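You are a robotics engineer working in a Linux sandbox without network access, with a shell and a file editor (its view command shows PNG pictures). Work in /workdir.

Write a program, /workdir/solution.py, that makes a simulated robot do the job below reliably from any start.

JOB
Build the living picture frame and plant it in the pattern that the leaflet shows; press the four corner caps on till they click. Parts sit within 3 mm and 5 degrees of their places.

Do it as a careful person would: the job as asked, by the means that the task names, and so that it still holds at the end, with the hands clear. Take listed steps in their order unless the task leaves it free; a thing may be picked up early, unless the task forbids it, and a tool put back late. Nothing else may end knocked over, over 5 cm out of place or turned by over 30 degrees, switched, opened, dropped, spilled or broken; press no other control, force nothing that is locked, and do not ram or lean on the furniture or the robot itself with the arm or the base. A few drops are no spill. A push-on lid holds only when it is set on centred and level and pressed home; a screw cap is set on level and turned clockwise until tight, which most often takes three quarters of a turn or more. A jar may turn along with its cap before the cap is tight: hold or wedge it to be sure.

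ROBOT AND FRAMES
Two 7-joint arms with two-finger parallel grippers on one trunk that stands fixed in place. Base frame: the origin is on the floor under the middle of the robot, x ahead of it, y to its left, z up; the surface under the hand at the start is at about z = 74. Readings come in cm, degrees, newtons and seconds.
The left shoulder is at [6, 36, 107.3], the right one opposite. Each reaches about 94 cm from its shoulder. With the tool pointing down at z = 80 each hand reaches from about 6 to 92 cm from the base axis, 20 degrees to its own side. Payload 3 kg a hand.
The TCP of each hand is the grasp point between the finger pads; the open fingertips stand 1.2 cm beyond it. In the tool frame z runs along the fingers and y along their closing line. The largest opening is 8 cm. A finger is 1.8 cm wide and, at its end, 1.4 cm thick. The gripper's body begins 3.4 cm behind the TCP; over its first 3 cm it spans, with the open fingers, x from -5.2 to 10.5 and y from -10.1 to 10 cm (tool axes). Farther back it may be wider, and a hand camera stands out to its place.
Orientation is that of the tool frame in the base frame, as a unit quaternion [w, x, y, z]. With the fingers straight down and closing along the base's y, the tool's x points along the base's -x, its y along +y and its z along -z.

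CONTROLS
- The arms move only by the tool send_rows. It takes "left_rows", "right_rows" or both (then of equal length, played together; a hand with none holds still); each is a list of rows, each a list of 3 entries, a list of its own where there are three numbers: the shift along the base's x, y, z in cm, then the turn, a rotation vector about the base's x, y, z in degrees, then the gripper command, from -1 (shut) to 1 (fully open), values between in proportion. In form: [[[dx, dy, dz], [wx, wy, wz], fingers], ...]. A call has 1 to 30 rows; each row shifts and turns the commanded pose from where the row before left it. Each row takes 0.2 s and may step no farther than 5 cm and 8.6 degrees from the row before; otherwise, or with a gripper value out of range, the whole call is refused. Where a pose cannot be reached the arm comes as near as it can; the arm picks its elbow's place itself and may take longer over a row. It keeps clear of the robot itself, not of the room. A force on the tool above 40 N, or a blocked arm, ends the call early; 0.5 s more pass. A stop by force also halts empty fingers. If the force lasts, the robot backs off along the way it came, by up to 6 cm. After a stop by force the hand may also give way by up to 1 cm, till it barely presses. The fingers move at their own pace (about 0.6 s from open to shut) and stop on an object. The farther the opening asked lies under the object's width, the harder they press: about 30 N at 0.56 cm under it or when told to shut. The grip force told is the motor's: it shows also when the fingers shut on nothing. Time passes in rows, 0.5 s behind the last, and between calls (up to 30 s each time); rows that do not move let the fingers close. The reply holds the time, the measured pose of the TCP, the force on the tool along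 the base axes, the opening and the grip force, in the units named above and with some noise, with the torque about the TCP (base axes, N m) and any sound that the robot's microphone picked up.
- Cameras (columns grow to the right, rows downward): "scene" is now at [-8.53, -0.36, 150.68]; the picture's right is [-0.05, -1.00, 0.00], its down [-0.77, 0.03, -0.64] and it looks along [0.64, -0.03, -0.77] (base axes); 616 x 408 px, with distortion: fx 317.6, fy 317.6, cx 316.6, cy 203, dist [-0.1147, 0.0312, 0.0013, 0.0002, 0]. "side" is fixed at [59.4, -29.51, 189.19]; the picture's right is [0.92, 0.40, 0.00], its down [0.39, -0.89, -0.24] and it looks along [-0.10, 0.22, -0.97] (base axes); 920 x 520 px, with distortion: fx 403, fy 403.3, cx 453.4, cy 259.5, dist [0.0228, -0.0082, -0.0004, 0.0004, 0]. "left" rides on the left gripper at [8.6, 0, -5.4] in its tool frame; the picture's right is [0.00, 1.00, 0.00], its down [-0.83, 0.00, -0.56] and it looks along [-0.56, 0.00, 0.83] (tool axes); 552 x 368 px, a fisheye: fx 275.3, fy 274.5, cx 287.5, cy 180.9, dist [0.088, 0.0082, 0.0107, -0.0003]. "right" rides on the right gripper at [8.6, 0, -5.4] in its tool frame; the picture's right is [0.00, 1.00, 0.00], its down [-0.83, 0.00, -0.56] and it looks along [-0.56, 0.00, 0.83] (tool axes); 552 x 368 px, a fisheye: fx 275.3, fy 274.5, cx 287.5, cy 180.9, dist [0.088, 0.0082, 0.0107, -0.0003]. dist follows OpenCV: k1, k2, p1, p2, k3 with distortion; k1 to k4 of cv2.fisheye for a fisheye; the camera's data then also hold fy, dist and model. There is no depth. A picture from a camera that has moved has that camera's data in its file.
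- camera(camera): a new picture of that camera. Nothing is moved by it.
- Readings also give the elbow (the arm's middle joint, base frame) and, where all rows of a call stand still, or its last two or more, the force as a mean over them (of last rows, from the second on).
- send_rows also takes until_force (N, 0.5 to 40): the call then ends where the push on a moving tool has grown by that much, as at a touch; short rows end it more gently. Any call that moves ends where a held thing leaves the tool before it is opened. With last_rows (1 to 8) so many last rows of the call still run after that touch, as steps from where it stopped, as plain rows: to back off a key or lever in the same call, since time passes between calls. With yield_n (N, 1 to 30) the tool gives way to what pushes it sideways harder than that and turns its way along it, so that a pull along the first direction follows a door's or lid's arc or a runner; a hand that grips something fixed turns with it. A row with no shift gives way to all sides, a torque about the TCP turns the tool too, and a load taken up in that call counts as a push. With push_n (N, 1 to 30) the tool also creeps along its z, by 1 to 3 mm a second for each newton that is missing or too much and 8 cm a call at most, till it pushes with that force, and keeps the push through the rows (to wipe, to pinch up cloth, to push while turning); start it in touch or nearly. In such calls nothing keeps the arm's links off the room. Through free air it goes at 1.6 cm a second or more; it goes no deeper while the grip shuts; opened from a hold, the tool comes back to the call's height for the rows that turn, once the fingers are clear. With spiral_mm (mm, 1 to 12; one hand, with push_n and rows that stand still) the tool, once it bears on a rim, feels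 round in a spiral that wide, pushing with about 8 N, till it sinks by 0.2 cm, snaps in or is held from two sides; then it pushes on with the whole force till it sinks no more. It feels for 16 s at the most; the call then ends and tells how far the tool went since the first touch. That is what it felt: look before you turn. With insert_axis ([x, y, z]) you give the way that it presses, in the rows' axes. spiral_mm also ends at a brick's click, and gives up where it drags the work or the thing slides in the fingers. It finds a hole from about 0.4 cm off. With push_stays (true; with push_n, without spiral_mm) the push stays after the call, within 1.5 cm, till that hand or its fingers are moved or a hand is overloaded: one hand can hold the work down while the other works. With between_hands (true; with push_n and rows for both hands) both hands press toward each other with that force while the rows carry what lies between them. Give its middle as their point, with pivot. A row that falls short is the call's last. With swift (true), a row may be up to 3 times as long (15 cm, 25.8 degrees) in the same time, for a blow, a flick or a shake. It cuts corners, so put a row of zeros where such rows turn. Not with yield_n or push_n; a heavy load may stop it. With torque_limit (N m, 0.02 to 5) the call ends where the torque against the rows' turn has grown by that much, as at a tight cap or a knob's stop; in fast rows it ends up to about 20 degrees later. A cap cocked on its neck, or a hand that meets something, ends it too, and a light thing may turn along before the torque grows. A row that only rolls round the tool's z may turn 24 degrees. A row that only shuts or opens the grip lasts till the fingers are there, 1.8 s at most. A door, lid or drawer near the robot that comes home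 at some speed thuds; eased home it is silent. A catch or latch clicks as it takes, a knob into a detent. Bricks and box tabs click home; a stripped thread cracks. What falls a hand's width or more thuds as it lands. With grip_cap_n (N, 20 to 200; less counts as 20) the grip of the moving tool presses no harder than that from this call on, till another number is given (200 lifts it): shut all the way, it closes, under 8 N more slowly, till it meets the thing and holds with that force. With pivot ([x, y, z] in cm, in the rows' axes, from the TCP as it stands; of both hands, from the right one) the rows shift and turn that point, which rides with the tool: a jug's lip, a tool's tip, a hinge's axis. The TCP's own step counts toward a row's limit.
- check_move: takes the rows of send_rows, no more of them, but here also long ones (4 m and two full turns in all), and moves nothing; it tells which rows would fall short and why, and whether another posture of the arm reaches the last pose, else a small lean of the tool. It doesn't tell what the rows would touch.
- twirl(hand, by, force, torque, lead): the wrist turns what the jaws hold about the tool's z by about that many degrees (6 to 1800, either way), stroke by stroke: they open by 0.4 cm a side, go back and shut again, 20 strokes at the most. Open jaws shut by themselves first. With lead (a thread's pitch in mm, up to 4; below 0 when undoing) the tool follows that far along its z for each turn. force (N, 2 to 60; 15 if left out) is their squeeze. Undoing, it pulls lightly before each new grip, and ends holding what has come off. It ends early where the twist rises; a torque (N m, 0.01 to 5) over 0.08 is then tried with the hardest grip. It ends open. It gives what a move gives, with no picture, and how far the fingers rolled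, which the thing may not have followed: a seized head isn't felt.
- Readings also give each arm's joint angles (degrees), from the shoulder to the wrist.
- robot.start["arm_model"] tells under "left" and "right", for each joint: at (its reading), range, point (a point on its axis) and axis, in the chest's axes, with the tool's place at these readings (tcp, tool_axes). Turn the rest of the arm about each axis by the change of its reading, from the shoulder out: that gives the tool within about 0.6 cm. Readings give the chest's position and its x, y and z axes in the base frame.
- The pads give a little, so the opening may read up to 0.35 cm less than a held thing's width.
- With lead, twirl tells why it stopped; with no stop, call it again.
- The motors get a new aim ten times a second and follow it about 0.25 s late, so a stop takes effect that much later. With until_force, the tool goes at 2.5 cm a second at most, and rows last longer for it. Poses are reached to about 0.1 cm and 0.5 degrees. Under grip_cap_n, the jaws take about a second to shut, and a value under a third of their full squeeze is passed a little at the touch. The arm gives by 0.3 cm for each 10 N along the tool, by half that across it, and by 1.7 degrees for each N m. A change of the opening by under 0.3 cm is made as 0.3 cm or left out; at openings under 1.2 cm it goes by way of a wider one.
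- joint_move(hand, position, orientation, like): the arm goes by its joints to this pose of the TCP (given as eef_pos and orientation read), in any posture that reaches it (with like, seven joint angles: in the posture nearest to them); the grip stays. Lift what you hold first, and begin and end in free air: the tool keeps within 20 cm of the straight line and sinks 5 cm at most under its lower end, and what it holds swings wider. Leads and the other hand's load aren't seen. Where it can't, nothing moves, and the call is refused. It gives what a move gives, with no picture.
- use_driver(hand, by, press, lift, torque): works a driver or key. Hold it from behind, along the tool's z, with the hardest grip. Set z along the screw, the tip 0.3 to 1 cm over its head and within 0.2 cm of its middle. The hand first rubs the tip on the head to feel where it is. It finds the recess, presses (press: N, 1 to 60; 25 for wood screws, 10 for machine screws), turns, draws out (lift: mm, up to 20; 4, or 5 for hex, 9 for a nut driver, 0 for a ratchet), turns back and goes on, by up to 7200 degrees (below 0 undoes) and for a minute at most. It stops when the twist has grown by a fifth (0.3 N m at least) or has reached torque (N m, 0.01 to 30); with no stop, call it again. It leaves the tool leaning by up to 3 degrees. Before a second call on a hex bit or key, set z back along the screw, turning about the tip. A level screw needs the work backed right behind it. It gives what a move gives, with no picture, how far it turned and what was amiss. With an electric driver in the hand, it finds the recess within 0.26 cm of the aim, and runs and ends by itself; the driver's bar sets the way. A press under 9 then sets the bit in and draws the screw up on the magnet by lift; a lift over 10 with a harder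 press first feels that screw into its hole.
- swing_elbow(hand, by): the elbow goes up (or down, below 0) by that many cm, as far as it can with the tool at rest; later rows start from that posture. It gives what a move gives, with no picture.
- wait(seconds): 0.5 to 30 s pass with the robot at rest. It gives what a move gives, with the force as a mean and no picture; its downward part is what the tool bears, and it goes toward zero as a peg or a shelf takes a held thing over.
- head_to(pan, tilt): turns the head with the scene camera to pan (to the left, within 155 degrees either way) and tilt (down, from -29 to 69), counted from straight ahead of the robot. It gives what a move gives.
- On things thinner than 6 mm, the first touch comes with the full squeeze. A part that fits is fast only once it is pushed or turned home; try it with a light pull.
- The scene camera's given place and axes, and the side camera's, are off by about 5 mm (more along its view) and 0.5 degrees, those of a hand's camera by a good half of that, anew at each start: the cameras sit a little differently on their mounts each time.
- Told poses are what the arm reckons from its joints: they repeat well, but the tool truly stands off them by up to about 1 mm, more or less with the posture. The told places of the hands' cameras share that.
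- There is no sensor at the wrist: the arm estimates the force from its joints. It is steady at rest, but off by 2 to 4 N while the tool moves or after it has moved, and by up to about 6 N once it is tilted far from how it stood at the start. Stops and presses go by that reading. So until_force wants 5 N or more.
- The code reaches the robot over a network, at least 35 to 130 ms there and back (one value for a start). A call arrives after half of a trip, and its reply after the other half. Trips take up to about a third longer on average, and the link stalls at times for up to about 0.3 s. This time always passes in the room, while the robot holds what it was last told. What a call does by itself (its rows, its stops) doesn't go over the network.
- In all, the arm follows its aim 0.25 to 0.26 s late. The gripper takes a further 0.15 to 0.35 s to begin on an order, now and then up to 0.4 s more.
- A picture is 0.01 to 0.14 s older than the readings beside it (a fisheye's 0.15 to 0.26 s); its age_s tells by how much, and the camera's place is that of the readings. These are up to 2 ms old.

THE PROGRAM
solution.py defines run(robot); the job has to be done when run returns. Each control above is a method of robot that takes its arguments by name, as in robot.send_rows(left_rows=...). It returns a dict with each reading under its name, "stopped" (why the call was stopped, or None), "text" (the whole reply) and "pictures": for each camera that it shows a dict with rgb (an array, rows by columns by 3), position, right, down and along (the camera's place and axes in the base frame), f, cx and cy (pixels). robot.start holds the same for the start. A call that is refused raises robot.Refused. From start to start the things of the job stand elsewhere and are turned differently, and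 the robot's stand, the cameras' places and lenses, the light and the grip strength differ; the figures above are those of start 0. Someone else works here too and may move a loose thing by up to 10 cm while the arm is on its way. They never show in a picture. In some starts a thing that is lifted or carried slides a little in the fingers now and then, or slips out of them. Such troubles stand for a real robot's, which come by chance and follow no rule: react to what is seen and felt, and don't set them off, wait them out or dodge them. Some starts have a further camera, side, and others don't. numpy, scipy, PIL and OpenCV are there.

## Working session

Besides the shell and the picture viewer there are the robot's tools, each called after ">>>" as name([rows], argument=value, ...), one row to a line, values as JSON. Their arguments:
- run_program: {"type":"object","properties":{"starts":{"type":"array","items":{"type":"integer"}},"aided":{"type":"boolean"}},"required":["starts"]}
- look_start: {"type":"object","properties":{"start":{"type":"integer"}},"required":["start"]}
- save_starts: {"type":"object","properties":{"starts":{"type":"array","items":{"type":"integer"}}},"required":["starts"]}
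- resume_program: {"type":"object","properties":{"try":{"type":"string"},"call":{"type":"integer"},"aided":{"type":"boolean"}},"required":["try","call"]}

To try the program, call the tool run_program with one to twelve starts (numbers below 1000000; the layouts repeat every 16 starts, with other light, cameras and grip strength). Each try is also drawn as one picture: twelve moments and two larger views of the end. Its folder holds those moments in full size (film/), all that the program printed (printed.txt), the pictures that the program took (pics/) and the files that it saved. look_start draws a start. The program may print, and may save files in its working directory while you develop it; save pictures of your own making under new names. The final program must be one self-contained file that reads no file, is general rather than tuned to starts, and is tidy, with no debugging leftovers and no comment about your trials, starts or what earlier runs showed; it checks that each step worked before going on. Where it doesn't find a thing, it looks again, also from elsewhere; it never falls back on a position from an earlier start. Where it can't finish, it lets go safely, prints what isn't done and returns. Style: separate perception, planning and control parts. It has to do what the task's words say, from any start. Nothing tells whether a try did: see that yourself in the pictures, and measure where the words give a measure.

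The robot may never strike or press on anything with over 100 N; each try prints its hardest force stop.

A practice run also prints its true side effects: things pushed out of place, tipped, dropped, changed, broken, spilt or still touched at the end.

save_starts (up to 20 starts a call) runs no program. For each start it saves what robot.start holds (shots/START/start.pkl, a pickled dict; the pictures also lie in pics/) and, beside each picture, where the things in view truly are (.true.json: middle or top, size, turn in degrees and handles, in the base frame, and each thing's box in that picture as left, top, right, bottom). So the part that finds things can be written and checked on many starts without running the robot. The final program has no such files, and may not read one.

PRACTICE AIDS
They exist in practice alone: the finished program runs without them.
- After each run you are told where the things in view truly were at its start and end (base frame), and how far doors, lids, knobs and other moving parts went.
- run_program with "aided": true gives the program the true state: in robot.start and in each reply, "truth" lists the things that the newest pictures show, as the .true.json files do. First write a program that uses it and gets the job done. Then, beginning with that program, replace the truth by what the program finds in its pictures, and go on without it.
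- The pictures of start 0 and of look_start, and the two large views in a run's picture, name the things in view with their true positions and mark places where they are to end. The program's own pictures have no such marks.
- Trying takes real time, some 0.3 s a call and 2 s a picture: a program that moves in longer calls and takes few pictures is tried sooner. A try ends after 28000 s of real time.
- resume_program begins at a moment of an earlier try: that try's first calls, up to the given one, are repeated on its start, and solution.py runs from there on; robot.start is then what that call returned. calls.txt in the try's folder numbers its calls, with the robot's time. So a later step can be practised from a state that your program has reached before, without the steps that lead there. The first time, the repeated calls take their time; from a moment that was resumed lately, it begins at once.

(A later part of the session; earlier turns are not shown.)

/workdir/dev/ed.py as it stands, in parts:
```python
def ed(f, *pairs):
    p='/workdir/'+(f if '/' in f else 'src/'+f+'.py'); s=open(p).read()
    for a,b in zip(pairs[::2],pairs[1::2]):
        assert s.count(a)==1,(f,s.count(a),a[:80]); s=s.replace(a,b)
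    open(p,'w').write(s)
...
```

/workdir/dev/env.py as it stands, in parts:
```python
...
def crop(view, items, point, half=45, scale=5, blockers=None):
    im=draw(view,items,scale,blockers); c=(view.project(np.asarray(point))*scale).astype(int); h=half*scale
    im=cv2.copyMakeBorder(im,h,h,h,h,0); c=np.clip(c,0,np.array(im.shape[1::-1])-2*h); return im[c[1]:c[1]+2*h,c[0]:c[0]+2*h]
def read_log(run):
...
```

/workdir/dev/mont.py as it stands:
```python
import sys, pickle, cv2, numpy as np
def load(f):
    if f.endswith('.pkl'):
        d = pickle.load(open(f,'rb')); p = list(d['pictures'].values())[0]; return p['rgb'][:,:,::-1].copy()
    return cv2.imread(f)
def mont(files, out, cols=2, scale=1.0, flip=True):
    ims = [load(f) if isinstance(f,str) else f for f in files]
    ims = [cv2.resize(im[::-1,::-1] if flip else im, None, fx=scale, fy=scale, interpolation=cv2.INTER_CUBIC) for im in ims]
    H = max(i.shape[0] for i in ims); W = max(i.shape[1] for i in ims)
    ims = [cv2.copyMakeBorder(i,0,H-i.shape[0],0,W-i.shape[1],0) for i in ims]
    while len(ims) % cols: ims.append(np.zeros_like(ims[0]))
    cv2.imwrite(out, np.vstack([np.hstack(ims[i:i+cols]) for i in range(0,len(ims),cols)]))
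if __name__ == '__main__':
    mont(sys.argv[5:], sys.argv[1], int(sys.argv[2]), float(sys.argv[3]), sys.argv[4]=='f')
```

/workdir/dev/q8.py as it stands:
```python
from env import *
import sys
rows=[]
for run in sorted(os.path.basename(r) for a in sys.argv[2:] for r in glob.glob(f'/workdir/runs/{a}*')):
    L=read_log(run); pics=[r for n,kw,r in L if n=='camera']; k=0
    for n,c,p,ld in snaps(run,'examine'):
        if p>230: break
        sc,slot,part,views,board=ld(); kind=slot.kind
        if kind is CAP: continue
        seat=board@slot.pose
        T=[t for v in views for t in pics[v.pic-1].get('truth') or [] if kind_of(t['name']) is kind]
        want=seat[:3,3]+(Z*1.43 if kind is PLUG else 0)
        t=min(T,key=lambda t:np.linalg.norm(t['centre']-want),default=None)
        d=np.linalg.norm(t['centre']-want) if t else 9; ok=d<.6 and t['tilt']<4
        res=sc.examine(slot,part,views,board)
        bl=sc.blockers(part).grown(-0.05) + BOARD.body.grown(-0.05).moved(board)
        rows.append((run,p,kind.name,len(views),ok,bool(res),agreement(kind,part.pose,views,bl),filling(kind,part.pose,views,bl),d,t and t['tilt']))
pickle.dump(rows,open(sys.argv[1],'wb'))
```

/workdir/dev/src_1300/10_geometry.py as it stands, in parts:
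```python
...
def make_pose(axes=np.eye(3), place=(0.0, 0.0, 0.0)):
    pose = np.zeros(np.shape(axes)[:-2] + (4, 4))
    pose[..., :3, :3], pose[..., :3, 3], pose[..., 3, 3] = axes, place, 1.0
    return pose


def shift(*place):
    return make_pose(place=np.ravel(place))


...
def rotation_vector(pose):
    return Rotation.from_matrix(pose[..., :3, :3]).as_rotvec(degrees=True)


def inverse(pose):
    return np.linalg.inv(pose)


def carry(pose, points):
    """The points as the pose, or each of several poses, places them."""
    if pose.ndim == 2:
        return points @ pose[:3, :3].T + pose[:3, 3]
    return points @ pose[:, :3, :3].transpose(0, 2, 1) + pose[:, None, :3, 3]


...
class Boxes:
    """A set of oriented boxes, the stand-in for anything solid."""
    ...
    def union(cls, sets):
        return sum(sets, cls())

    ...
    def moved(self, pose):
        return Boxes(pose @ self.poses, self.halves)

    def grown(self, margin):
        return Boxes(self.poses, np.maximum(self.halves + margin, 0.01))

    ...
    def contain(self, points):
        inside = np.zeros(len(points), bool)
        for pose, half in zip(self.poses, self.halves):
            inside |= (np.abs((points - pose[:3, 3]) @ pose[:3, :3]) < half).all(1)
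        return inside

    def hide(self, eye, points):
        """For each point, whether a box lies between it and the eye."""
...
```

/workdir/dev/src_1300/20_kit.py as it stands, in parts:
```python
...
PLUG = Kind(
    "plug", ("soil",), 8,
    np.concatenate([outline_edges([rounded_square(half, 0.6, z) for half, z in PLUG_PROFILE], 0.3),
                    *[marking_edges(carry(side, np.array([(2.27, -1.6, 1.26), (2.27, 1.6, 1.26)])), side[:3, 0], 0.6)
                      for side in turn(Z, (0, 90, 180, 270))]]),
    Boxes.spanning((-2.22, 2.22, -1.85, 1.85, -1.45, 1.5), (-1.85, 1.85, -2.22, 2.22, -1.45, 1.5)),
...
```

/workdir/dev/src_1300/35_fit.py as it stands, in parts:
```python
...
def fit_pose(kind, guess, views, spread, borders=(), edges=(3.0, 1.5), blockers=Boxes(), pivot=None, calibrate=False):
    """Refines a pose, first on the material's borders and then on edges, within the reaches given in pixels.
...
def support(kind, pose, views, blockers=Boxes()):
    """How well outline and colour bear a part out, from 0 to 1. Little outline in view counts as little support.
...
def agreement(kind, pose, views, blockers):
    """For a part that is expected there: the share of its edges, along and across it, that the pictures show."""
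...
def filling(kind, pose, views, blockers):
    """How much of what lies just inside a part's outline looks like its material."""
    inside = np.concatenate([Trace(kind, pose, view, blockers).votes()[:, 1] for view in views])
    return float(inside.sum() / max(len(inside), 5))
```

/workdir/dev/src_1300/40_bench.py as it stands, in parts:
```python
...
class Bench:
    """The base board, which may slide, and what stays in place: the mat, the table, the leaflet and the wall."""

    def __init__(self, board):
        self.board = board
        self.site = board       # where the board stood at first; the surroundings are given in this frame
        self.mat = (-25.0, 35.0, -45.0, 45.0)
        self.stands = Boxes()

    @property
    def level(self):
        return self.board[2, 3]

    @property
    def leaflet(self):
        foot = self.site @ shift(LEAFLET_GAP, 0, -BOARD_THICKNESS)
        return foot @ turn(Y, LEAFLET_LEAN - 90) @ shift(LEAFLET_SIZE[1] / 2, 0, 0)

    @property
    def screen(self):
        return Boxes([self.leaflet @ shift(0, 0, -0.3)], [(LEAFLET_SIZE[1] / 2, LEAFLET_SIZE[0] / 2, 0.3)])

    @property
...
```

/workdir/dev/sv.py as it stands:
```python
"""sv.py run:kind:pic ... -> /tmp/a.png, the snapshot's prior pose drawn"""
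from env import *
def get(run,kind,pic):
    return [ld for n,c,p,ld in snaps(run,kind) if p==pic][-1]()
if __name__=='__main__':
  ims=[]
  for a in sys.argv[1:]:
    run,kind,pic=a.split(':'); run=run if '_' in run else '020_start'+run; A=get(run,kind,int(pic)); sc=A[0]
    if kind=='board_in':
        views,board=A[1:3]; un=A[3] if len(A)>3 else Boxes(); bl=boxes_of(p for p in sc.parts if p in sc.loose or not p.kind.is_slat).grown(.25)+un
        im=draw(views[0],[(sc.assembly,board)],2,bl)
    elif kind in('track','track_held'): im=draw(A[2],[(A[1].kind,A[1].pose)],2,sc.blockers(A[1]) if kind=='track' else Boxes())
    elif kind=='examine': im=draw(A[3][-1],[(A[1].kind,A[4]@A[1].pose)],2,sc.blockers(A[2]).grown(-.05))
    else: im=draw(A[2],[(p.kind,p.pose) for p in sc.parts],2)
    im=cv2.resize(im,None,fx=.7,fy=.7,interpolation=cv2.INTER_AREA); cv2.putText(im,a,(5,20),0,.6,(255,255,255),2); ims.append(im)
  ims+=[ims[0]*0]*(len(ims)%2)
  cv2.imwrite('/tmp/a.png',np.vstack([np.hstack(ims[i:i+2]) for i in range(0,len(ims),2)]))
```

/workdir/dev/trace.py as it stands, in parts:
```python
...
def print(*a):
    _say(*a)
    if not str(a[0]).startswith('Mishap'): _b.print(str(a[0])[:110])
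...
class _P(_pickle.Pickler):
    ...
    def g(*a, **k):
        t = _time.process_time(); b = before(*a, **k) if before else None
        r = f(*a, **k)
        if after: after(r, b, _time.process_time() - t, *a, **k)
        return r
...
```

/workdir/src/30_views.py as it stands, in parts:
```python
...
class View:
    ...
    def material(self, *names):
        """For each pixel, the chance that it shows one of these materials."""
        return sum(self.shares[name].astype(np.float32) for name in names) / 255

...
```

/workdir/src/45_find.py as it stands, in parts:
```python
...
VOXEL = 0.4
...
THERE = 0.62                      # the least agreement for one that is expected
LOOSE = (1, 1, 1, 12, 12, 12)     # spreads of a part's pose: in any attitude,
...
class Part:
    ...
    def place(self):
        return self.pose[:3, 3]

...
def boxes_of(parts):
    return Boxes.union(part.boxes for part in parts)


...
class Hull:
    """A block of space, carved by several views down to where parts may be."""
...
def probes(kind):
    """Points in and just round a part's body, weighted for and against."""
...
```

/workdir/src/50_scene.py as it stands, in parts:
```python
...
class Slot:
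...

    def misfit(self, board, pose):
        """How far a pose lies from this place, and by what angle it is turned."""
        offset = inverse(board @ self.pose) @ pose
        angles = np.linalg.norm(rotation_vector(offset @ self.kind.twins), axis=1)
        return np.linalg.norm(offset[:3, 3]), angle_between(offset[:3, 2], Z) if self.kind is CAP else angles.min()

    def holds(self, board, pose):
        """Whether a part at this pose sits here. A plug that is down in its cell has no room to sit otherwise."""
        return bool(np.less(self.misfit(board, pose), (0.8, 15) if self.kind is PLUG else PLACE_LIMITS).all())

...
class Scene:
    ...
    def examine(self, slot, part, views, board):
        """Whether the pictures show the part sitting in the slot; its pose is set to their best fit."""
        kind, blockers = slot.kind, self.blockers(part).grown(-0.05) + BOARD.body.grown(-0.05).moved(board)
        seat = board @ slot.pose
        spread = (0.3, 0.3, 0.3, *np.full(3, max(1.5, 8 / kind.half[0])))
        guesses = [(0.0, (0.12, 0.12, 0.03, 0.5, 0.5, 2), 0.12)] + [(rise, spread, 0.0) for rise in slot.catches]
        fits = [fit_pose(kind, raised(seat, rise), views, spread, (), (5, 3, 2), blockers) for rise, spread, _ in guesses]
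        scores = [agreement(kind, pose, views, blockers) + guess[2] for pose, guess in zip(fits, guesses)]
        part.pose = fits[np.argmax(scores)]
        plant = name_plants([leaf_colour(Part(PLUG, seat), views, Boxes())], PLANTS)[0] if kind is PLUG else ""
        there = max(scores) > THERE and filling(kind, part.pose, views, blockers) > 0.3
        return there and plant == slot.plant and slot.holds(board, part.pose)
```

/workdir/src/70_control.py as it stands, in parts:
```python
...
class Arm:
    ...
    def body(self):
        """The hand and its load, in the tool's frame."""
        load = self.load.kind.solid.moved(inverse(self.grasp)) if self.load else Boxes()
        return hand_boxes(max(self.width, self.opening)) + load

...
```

View /tmp/a.png

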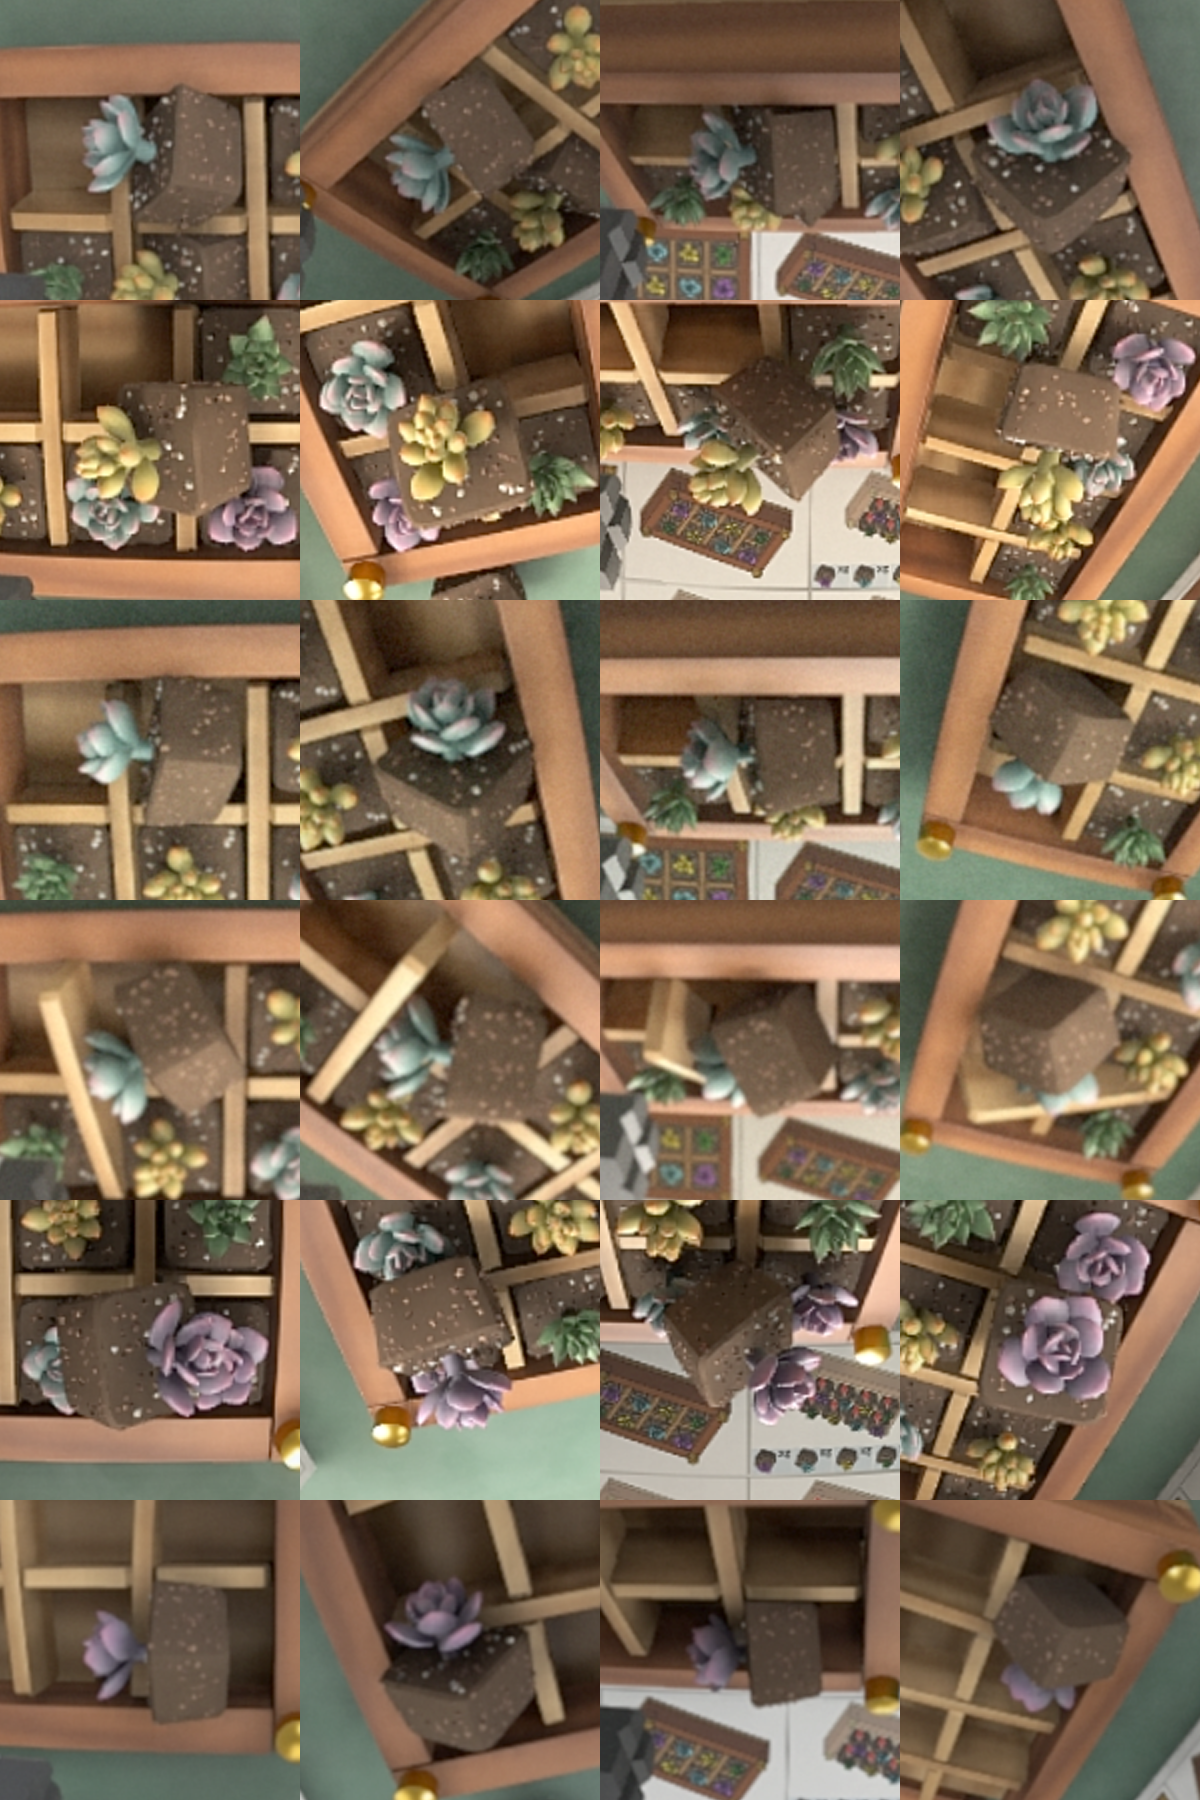

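```bash
cd /workdir/dev; (python3 q8.py /tmp/a.pkl 033 031 > /tmp/o1.txt 2>&1 &) ; python3 q8.py /tmp/b.pkl 032 029 > /tmp/o2.txt 2>&1; sleep 20; cat /tmp/o1.txt /tmp/o2.txt; python3 - <<'E'
import pickle,numpy as np
R=pickle.load(open('/tmp/a.pkl','rb'))+pickle.load(open('/tmp/b.pkl','rb'))
print(len(R))
for k in ('long side','short side','long divider','short divider','plug'):
    r=[x for x in R if x[2]==k and x[4]]
    a=np.array([x[6] for x in r]); f=np.array([x[7] for x in r])
    print(k,len(r),'agree',np.sort(a)[:6].round(2),'fill',np.sort(f)[:8].round(2))
    print('   wrong:',sorted({(round(x[6],2),round(x[7],2),x[3],x[5]) for x in R if x[2]==k and not x[4] and x[6]>.5 and x[7]>.1})[-14:])
E
```

```text
564
long side 84 agree [0.8  0.84 0.84 0.84 0.84 0.85] fill [0.67 0.67 0.69 0.69 0.75 0.76 0.76 0.76]
   wrong: []
short side 66 agree [0.91 0.92 0.92 0.92 0.92 0.94] fill [0.14 0.14 0.16 0.37 0.44 0.44 0.44 0.48]
   wrong: [(0.53, 0.15, 6, False), (0.53, 0.39, 4, True), (0.62, 0.62, 4, True), (0.78, 0.66, 3, False), (0.84, 0.34, 1, False), (0.9, 0.55, 2, False)]
long divider 30 agree [0.87 0.89 0.9  0.91 0.93 0.93] fill [0.49 0.53 0.71 0.71 0.79 0.79 0.84 0.84]
   wrong: []
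short divider 88 agree [0.78 0.85 0.87 0.88 0.88 0.89] fill [0.14 0.25 0.33 0.39 0.39 0.4  0.44 0.46]
   wrong: [(0.58, 0.72, 4, True)]
plug 212 agree [0.49 0.63 0.64 0.66 0.66 0.66] fill [0.59 0.63 0.63 0.64 0.66 0.67 0.67 0.69]
   wrong: [(0.71, 0.16, 4, False), (0.71, 0.44, 4, False), (0.71, 0.5, 4, False), (0.72, 0.12, 4, False), (0.72, 0.33, 3, False), (0.72, 0.48, 4, False), (0.74, 0.27, 4, False), (0.74, 0.65, 4, False), (0.77, 0.46, 4, False), (0.77, 0.51, 4, False), (0.79, 0.27, 2, False), (0.81, 0.57, 4, True), (0.83, 0.12, 4, False), (0.85, 0.35, 4, False)]
```

```bash
cd /workdir/dev; cp -r ../src src_1500; python3 - <<'E'
from ed import *
ed('50_scene','''    def misfit(self, board, pose):''','''    @property
    def proof(self):
        """The least agreement and the least filling at which pictures are taken to show the part in this place."""
        return (0.72, 0.3) if self.kind.is_slat else (0.6, 0.6) if self.kind is PLUG else (0.5, 0.3)

    def misfit(self, board, pose):''',
'''        there = max(scores) > THERE and filling(kind, part.pose, views, blockers) > 0.3
        return there and plant == slot.plant and slot.holds(board, part.pose)''',
'''        shown = [measure(kind, part.pose, views, blockers) for measure in (agreement, filling)]
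        return np.greater(shown, slot.proof).all() and plant == slot.plant and slot.holds(board, part.pose)''')
E
cat ../src/10_geometry.py | sed -n 1,176p; sed -n 1,150p ../src/40_bench.py
```

```text
"""Builds the living picture frame and plants it in the pattern of the leaflet.

The file has five parts: geometry, the kit's models, perception, planning and
control; the job itself comes last. Lengths are in cm, angles in degrees, and a
pose is a 4 x 4 matrix in the robot's base frame unless it says otherwise.
"""
import itertools
from collections import Counter
from contextlib import suppress
from dataclasses import dataclass, field
from functools import cache, cached_property

import cv2
import numpy as np
from scipy.optimize import linear_sum_assignment
from scipy.spatial.transform import Rotation

# ======================================================================
# Geometry
# ======================================================================

X, Y, Z = np.eye(3)


def unit(vectors):
    return vectors / np.maximum(np.linalg.norm(vectors, axis=-1, keepdims=True), 1e-9)


def make_pose(axes=np.eye(3), place=(0.0, 0.0, 0.0)):
    pose = np.zeros(np.shape(axes)[:-2] + (4, 4))
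    pose[..., :3, :3], pose[..., :3, 3], pose[..., 3, 3] = axes, place, 1.0
    return pose


def shift(*place):
    return make_pose(place=np.ravel(place))


def raised(poses, height):
    return shift(0, 0, height) @ poses


def turn(axis, degrees):
    vectors = unit(np.asarray(axis, float)) * np.asarray(degrees, float)[..., None]
    return make_pose(Rotation.from_rotvec(vectors, degrees=True).as_matrix())


def small_motion(steps):
    """The pose for three shifts followed by a rotation vector."""
    steps = np.asarray(steps, float)
    return make_pose(Rotation.from_rotvec(steps[..., 3:], degrees=True).as_matrix(), steps[..., :3])


def rotation_vector(pose):
    return Rotation.from_matrix(pose[..., :3, :3]).as_rotvec(degrees=True)


def inverse(pose):
    return np.linalg.inv(pose)


def carry(pose, points):
    """The points as the pose, or each of several poses, places them."""
    if pose.ndim == 2:
        return points @ pose[:3, :3].T + pose[:3, 3]
    return points @ pose[:, :3, :3].transpose(0, 2, 1) + pose[:, None, :3, 3]


def angle_between(a, b):
    return np.degrees(np.arccos(np.clip(np.sum(unit(a) * unit(b), axis=-1), -1.0, 1.0)))


def swing(source, target):
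    """The least turn that takes one direction into another."""
    axis = np.cross(source, target)
    return turn(axis if np.linalg.norm(axis) > 1e-6 else X, angle_between(source, target))


def turned_in_place(pose, rotation):
    return make_pose(rotation[..., :3, :3] @ pose[..., :3, :3], pose[..., :3, 3])


def distance(a, b):
    return float(np.linalg.norm(a[:3, 3] - b[:3, 3]))


def small_size(motion):
    """One measure for a small motion, in which 10 degrees count as much as 1 cm."""
    return float(np.linalg.norm(motion[:3, 3]) + np.linalg.norm(rotation_vector(motion)) / 10)


class Boxes:
    """A set of oriented boxes, the stand-in for anything solid."""

    def __init__(self, poses=(), halves=()):
        self.poses = np.reshape(np.asarray(poses, float), (-1, 4, 4))
        self.halves = np.reshape(np.asarray(halves, float), (-1, 3))

    @classmethod
    def spanning(cls, *spans):
        """Boxes along the axes, each given as (x0, x1, y0, y1, z0, z1)."""
        spans = np.reshape(spans, (-1, 3, 2))
        return cls([shift(span.mean(1)) for span in spans], np.abs(np.diff(spans)) / 2)

    @classmethod
    def union(cls, sets):
        return sum(sets, cls())

    def __add__(self, other):
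        return Boxes(np.concatenate([self.poses, other.poses]), np.concatenate([self.halves, other.halves]))

    def moved(self, pose):
        return Boxes(pose @ self.poses, self.halves)

    def grown(self, margin):
        return Boxes(self.poses, np.maximum(self.halves + margin, 0.01))

    def near(self, point, radius):
        keep = np.linalg.norm(np.maximum(np.abs(self.local(point[None])[:, 0]) - self.halves, 0), axis=1) < radius
        return Boxes(self.poses[keep], self.halves[keep])

    def local(self, points):
        """The points in every box's own frame: boxes x points x 3."""
        return (points[None] - self.poses[:, None, :3, 3]) @ self.poses[:, :3, :3]

    def corners(self):
        signs = np.array(list(itertools.product((-1, 1), repeat=3)))
        return carry(self.poses, signs * self.halves[:, None])

    def pieces(self, length):
        """The same solid, cut into boxes that are no longer than this."""
        poses, halves = [], []
        for pose, half in zip(self.poses, self.halves):
            counts = np.ceil(2 * half / length).astype(int)
            for index in np.ndindex(*counts):
                poses.append(pose @ shift((2 * np.array(index) + 1 - counts) * half / counts))
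                halves.append(half / counts)
        return Boxes(poses, halves)

    def contain(self, points):
        inside = np.zeros(len(points), bool)
        for pose, half in zip(self.poses, self.halves):
            inside |= (np.abs((points - pose[:3, 3]) @ pose[:3, :3]) < half).all(1)
        return inside

    def hide(self, eye, points):
        """For each point, whether a box lies between it and the eye."""
        start = self.local(eye[None])
        ray = self.local(points) - start
        ray[np.abs(ray) < 1e-9] = 1e-9
        middle, spread = -start / ray, self.halves[:, None] / np.abs(ray)
        enter, leave = (middle - spread).max(2), (middle + spread).min(2)
        return ((enter < leave) & (enter < 1) & (leave > 0)).any(0)

    def clearance(self, others, poses, enough=2.0):
        """The gap to the other boxes for each pose of these (below 0: they overlap)."""
        result = np.full(len(poses), enough)
        for own, half in zip(self.poses, self.halves):
            placed = poses @ own
            offsets = others.local(placed[:, :3, 3])
            apart = np.linalg.norm(np.maximum(np.abs(offsets) - others.halves[:, None], 0), axis=2)
            box, row = np.nonzero(apart < np.linalg.norm(half) + enough)
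            axes = others.poses[box, :3, :3].transpose(0, 2, 1) @ placed[row, :3, :3]
            np.minimum.at(result, row, separation(others.halves[box], half, axes, offsets[box, row]))
        return result


def separation(half_a, half_b, axes, offset):
    """The widest gap along any separating axis; box b has these axes and this offset in box a's frame."""
    own = np.broadcast_to(np.eye(3), axes.shape)
    theirs = axes.transpose(0, 2, 1)
    crossed = np.cross(own[:, :, None], theirs[:, None]).reshape(-1, 9, 3)
    tests = unit(np.concatenate([own, theirs, crossed], axis=1))
    gaps = np.abs(tests @ offset[:, :, None])[..., 0] - (np.abs(tests) @ half_a[:, :, None])[..., 0]
    gaps -= np.abs(tests @ axes) @ half_b
    return np.where(np.linalg.norm(tests, axis=2) > 0.5, gaps, -np.inf).max(1)
# ======================================================================
# Perception: the workplace
# ======================================================================

SURFACE_HEIGHT = 74.0


def spot_board(view):
    """Rough poses of the base board, the best first: a patch of pale wood in a ring of green mat."""
    step, level = 0.5, SURFACE_HEIGHT + MAT_THICKNESS + BOARD_THICKNESS
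    grid = plane_grid(shift(62, 0, level), 45, 55, step)
    pixels = view.project(grid)
    redness = sample(view.colours(), pixels)[..., 0]
    redness = np.clip(redness - np.percentile(redness[view.frames(pixels)], 4), 0, 0.42)
    found = []
    for yaw in range(-40, 41, 5):
        x, y, _ = np.abs(np.moveaxis(plane_grid(turn(Z, -yaw), 20, 20, step), -1, 0))
        inside, ring = (x < 7) & (y < 13), (x < 11) & (y < 16.5) & ((x > 8.5) | (y > 14))
        score = cv2.filter2D(redness, -1, (inside / inside.sum() - ring / ring.sum()).astype(np.float32))
        found.append((score.max(), shift(grid.reshape(-1, 3)[score.argmax()]) @ turn(Z, yaw)))
    score, pose = max(found, key=lambda entry: entry[0])
    return pose if score > 0.17 else None


def learn_mat_colour(board, views):
    """Takes the greenest third of what lies round the board for the mat's colour in this camera."""
    points = plane_grid(board @ shift(0, 0, -BOARD_THICKNESS), 14, 20, 0.7).reshape(-1, 3)
    colours = np.concatenate([sample(colour_of(view.smooth(2.0)), view.project(points[view.shows(points)]))
                              for view in views])
    green = colours[colours[:, 0] < np.percentile(colours[:, 0], 15) + 0.08]
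    views[0].eye.mat_colour = np.median(green, axis=0)


def calibrate_on_board(guess, views, level_known=False):
    """The board's pose as this hand's camera sees it, or None; corrects the camera's mount on the way."""
    learn_mat_colour(guess, views)
    eye, results = views[0].eye, []
    for rise in (0.0,) if level_known else (0.0, -1.0, 1.0):
        eye.correction = np.eye(4)
        pose = fit_pose(BOARD, raised(guess, rise), views, (2, 2, 0.01, 0.03, 0.03, 5),
                        borders=(30, 18, 10, 6), edges=(), calibrate=True)
        pose = fit_pose(BOARD, pose, views, (1, 1, 0.01 if level_known else 1, 0.03, 0.03, 2),
                        (5, 4), (3, 2, 1.5, 1.5), calibrate=True)
        results.append((agreement(BOARD, pose, views, Boxes()), pose, eye.correction))
    score, pose, eye.correction = max(results, key=lambda entry: entry[0])
    return pose if score > 0.75 else None


def ground_picture(views, grid, *materials):
    """For each point of a grid, the mean chance over the views that it shows these materials."""
    total, count = np.zeros(grid.shape[:2]), np.zeros(grid.shape[:2])
    for view in views:
        pixels = view.project(grid)
        seen = view.frames(pixels) * sample(view.unobstructed.astype(np.float32), pixels)
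        total += seen * sample(view.material(*materials), pixels)
        count += seen
    return total / np.maximum(count, 1)


def measure_mat(board, views):
    """The mat's extent in the board's frame, as x0, x1, y0, y1."""
    step, half_x, half_y = 0.25, 45, 65
    grid = plane_grid(board @ shift(0, 0, -BOARD_THICKNESS), half_x, half_y, step)
    green = cv2.morphologyEx(np.uint8(ground_picture(views, grid, "mat", "green") > 0.4), cv2.MORPH_OPEN, np.ones((7, 7)))
    x, y = (np.flatnonzero(green.sum(axis) * step > 6) * step for axis in (1, 0))
    return np.r_[x[[0, -1]] - half_x, y[[0, -1]] - half_y] + np.tile((-step / 2, step / 2), 2)


def read_pattern(leaflet, view):
    """The plants of the leaflet's picture from above, far row first and each row from the left, or None."""
    step = 0.06
    grid = plane_grid(leaflet, LEAFLET_SIZE[1] / 2 + 2, LEAFLET_SIZE[0] / 2 + 2, step)[::-1, ::-1]
    pixels = view.project(grid)
    seen = view.frames(pixels) & (sample(view.unobstructed.astype(np.float32), pixels) > 0.5)
    drawn = np.uint8(seen & (sample(view.material("red", "pale", "soil", "brass", "gold"), pixels) > 0.5))
    outlines, _ = cv2.findContours(cv2.morphologyEx(drawn, cv2.MORPH_CLOSE, np.ones((7, 7))),
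                                   cv2.RETR_EXTERNAL, cv2.CHAIN_APPROX_SIMPLE)
    for outline in sorted(outlines, key=cv2.contourArea, reverse=True):
        left, top, width, height = cv2.boundingRect(outline)
        square_on = cv2.contourArea(cv2.convexHull(outline)) > 0.88 * width * height
        if not (square_on and width * step > 7 and 1.55 < width / height < 2.05):
            continue
        colours = sample(view.colours(), pixels)
        scale = np.array([height / 14.8, width / 26.4])
        plants = []
        for x, y in CELLS:
            row, column = np.array([top + height / 2, left + width / 2]) - scale * (x, y)
            patch = colours[int(row - scale[0]):int(row + scale[0]), int(column - scale[1]):int(column + scale[1])]
            plants.append(np.median(patch[patch[..., 2] >= np.percentile(patch[..., 2], 60)], axis=0))
        names = name_plants(plants, PLANTS * 2)
        return names if all(names) else None
    return None


def name_plants(colours, names):
    """Shares the names out among these colours of leaves, by their hue; one that suits none gets no name."""
    hues = np.array([MATERIALS[name][0][:2] for name in names]) - GREY
    misfit = angle_between((np.array(colours)[:, :2] - GREY)[:, None], hues[None])
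    return [names[column] if misfit[row, column] < 55 else "" for row, column in zip(*linear_sum_assignment(misfit))]


class Bench:
    """The base board, which may slide, and what stays in place: the mat, the table, the leaflet and the wall."""

    def __init__(self, board):
        self.board = board
        self.site = board       # where the board stood at first; the surroundings are given in this frame
        self.mat = (-25.0, 35.0, -45.0, 45.0)
        self.stands = Boxes()

    @property
    def level(self):
        return self.board[2, 3]

    @property
    def leaflet(self):
        foot = self.site @ shift(LEAFLET_GAP, 0, -BOARD_THICKNESS)
        return foot @ turn(Y, LEAFLET_LEAN - 90) @ shift(LEAFLET_SIZE[1] / 2, 0, 0)

    @property
    def screen(self):
        return Boxes([self.leaflet @ shift(0, 0, -0.3)], [(LEAFLET_SIZE[1] / 2, LEAFLET_SIZE[0] / 2, 0.3)])

    @property
    def solids(self):
        mat, table = -BOARD_THICKNESS, -BOARD_THICKNESS - MAT_THICKNESS
        trays = (-5, 60, self.mat[3] + 8, self.mat[3] + 50, table, table + 5)
        wall = (-60, 60, -80, self.mat[2] - WALL_GAP, -10, 90)
        fixed = Boxes.spanning((*self.mat, table - 3, mat), (-40, 60, -90, 90, table - 10, table), trays, wall)
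        return fixed.moved(self.site) + BOARD.solid.moved(self.board) + self.stands + self.screen

    @property
    def clutter(self):
        """The layer over the table in which a part may be, wherever it has been moved to."""
        return Boxes.spanning((-40, 60, -90, 90, -10, 5.6)).moved(self.site)

    def add_stand(self, divider):
        """Notes the four little blocks that an upright divider stands between."""
        x = 0.7 * divider.kind.half[0]
        blocks = Boxes.spanning(*[(end - 0.9, end + 0.9, -1.1, 1.1, 0, 0.9) for end in (-x, x)])
        self.stands += blocks.moved(divider.pose @ shift(0, 0, -divider.kind.half[2]))

    def on_mat(self, points):
        on_site = carry(inverse(self.site), points)[..., :2]
        return ((on_site > self.mat[::2]) & (on_site < self.mat[1::2])).all(-1)

    def ground(self, points):
        """The height of the board, the mat or the table under each point."""
        off_board = (np.abs(carry(inverse(self.board), points)[..., :2]) > BOARD.half[:2]).any(-1)
        return self.level - BOARD_THICKNESS * off_board - MAT_THICKNESS * ~self.on_mat(points)
```

```bash
cd /workdir/dev; cat > u2.py <<'E'
from env import *
from sv import get
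CASES=(('033_start64',133),('033_start65',134),('033_start66',131),('033_start68',141),('033_start70',178),('033_start72',105))
def truth_of(run,views):
    L=read_log(run); pics=[r for n,kw,r in L if n=='camera']
    T={t['name']+str(np.round(t['centre'])):t for v in views for t in pics[v.pic-1].get('truth') or [] if 'plug' in t['name'] and t['tilt']>8}
    return list(T.values())
def votes(h,images):
    return sum(np.append(im,0).astype(np.float32)[lk] for im,lk in zip(images,h.lookups))/np.maximum(h.seen,2)*h.above
from scipy.ndimage import uniform_filter
rows=[]
for run,pic in CASES:
    sc,views,lo,hi=get(run,'search',pic); T=truth_of(run,views); t0=time.time()
    h=Hull(sc.bench,views,lo,hi); rnd=np.random.default_rng(0)
    plugs=[p for p in sc.parts if p.kind is PLUG]; left=Counter(sc.pattern)-Counter(p.plant for p in plugs)
    known=sc.parts; others=boxes_of(known)
    for plant in left:
        crowns=Boxes.union(PLUG.crown.moved(p.pose) for p in plugs if p.plant==plant)+sc.bench.screen
        ev=votes(h,[v.material(plant)*1.5-.5 for v in views])
        ev[crowns.grown(.3).contain(h.points)]=0
        ev=uniform_filter(np.maximum(ev,0).reshape(h.shape),5).ravel(); c=h.points[ev.argmax()]
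        print(run,plant,'crown',c,'%.2f'%ev.max(),[(t['name'][:5],t['centre'],t['tilt']) for t in T],'%.1fs'%(time.time()-t0))
        near=np.flatnonzero(np.linalg.norm(h.points-c,axis=1)<8); bl=(Boxes.union(p.kind.body.moved(p.pose) for p in known)).near(c,12).grown(-.1)
        tot=np.zeros(len(h.points),np.float32); cnt=tot.copy()
        for v,lk in zip(views,h.lookups):
            vis=near[~bl.hide(v.pose[:3,3],h.points[near])&(lk[near]>=0)]
            s=v.material('soil'); vote=s-1.5*(1-s-v.material(plant))
            tot[vis]+=vote.ravel()[lk[vis]]; cnt[vis]+=1
        evd=tot/np.maximum(cnt,2); evd[near[others.grown(-.2).contain(h.points[near])]]=-1
        R=make_pose(Rotation.random(3000,random_state=1).as_matrix(),c)@shift(0,0,-3.1)
        pts,w=probes(PLUG); w=np.maximum(w,0)
        def rate(P):
            cells=np.clip(np.round((carry(P,pts)-h.low)/VOXEL).astype(int),0,h.shape-1)
            return evd.reshape(h.shape)[cells[...,0],cells[...,1],cells[...,2]]@w
        r=rate(R); fits=[]; blockers=(others+sc.bench.screen).near(c,25)
        for k in range(16):
            b=r.argmax(); g=R[b]; rb=r[b]
            d=np.min([np.linalg.norm(rotation_vector(inverse(g@t)@R),axis=1) for t in PLUG.twins],axis=0); r[d<22]=-9
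            pose=fit_pose(PLUG,g,views,LOOSE,(8,5,4),(4,3,2),blockers)
            pose2=fit_pose(PLUG,g,views,LOOSE,(),(8,6,4,3,2),blockers)
            for q,p in enumerate((pose,pose2)):
              fits.append((agreement(PLUG,p,views,blockers),support(PLUG,p,views,blockers),filling(PLUG,p,views,blockers),rate(p[None])[0],rb,k,q,np.linalg.norm(carry(p,Z*3.1)-c),min(np.linalg.norm(carry(p,Z*1.43)-t['centre']) for t in T),Part(PLUG,p).tilt,p))
        fits.sort(key=lambda f:-f[0]-f[2]*.3)
        for f in fits[:3]+fits[8:9]: print('    ',np.array(f[:-1]))
        print('    %.1fs'%(time.time()-t0))
        rows.append(np.hstack([crop(v,[(PLUG,fits[0][-1])],fits[0][-1][:3,3],60,2,blockers) for v in views[:4]]))
cv2.imwrite('/tmp/a.png',np.vstack(rows))
E
python3 u2.py
```

```text
033_start64 blue crown [53.44 -9.66 81.71] 0.35 [('blue ', [54.0, -8.6, 81.1], 65), ('golde', [60.1, -8.3, 79.5], 44)] 0.6s
     [ 0.8   0.75  0.94  0.7   0.8   2.    0.    0.28  0.11 65.86]
     [ 0.8   0.74  0.93  0.72  0.8   1.    0.    0.38  0.19 68.38]
     [ 0.79  0.73  0.93  0.72  0.65  8.    0.    0.29  0.11 65.5 ]
     [ 0.69  0.49  0.67  0.77  0.81  0.    1.    0.45  0.97 83.6 ]
    4.1s
033_start65 gold crown [57.14  9.16 84.03] 0.56 [('golde', [57.1, 10.4, 82.9], 44)] 0.5s
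     [ 0.85  0.76  0.87  0.51  0.58  1.    0.    0.16  0.17 45.7 ]
     [ 0.85  0.75  0.87  0.55  0.49  6.    0.    0.18  0.16 44.69]
     [ 0.83  0.74  0.87  0.51  0.6   0.    0.    0.13  0.13 47.63]
     [ 0.7   0.42  0.53  0.18  0.29 15.    0.    0.64  0.77 54.96]
    3.9s
033_start66 blue crown [41.6   8.21 80.06] 0.65 [('blue ', [59.5, 1.4, 80.8], 74)] 0.5s
     [  0.43   0.15   0.    -0.4   -0.39   9.     1.     0.58  19.23 111.29]
     [  0.41   0.14   0.    -0.38  -0.39   9.     0.     0.45  19.22 109.71]
     [  0.4    0.16   0.    -0.39  -0.38   8.     1.     0.44  19.06 110.08]
     [  0.31   0.14   0.    -0.38  -0.36   3.     1.     0.61  19.93 101.93]
    3.2s
033_start68 blue crown [35.6   8.31 80.86] 0.58 [('blue ', [55.2, 2.4, 81.4], 85)] 0.5s
     [ 0.44  0.15  0.   -0.46 -0.43  8.    1.    0.55 21.01 75.22]
     [ 0.4   0.13  0.   -0.46 -0.44 11.    1.    0.53 20.57 73.62]
     [ 0.34  0.11  0.   -0.44 -0.43  8.    0.    0.19 21.02 67.52]
     [  0.29   0.09   0.    -0.44  -0.44  10.     0.     0.23  21.76 113.75]
    3.1s
033_start70 purple crown [69.69 12.84 84.06] 0.88 [('purpl', [69.2, 11.6, 83.3], 40)] 0.5s
     [ 0.87  0.72  0.85  0.53  0.51 13.    0.    0.95  0.16 40.67]
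     [ 0.75  0.58  0.8   0.53  0.5  14.    0.    0.48  0.27 47.84]
     [ 0.73  0.53  0.78  0.54  0.5  14.    1.    0.19  0.52 47.95]
     [ 0.65  0.36  0.52  0.5   0.52 10.    1.    0.22  0.71 90.96]
    4.1s
033_start72 purple crown [64.53  5.58 81.2 ] 0.72 [('purpl', [64.8, 7.1, 80.5], 83)] 0.5s
     [ 0.84  0.81  0.92  0.83  0.83  2.    0.    0.54  0.07 83.66]
     [ 0.84  0.81  0.92  0.83  0.83  2.    1.    0.54  0.07 83.65]
     [ 0.84  0.81  0.92  0.84  0.62 11.    0.    0.55  0.07 83.77]
     [ 0.84  0.81  0.92  0.84  0.85  1.    0.    0.54  0.07 83.68]
    3.5s
```

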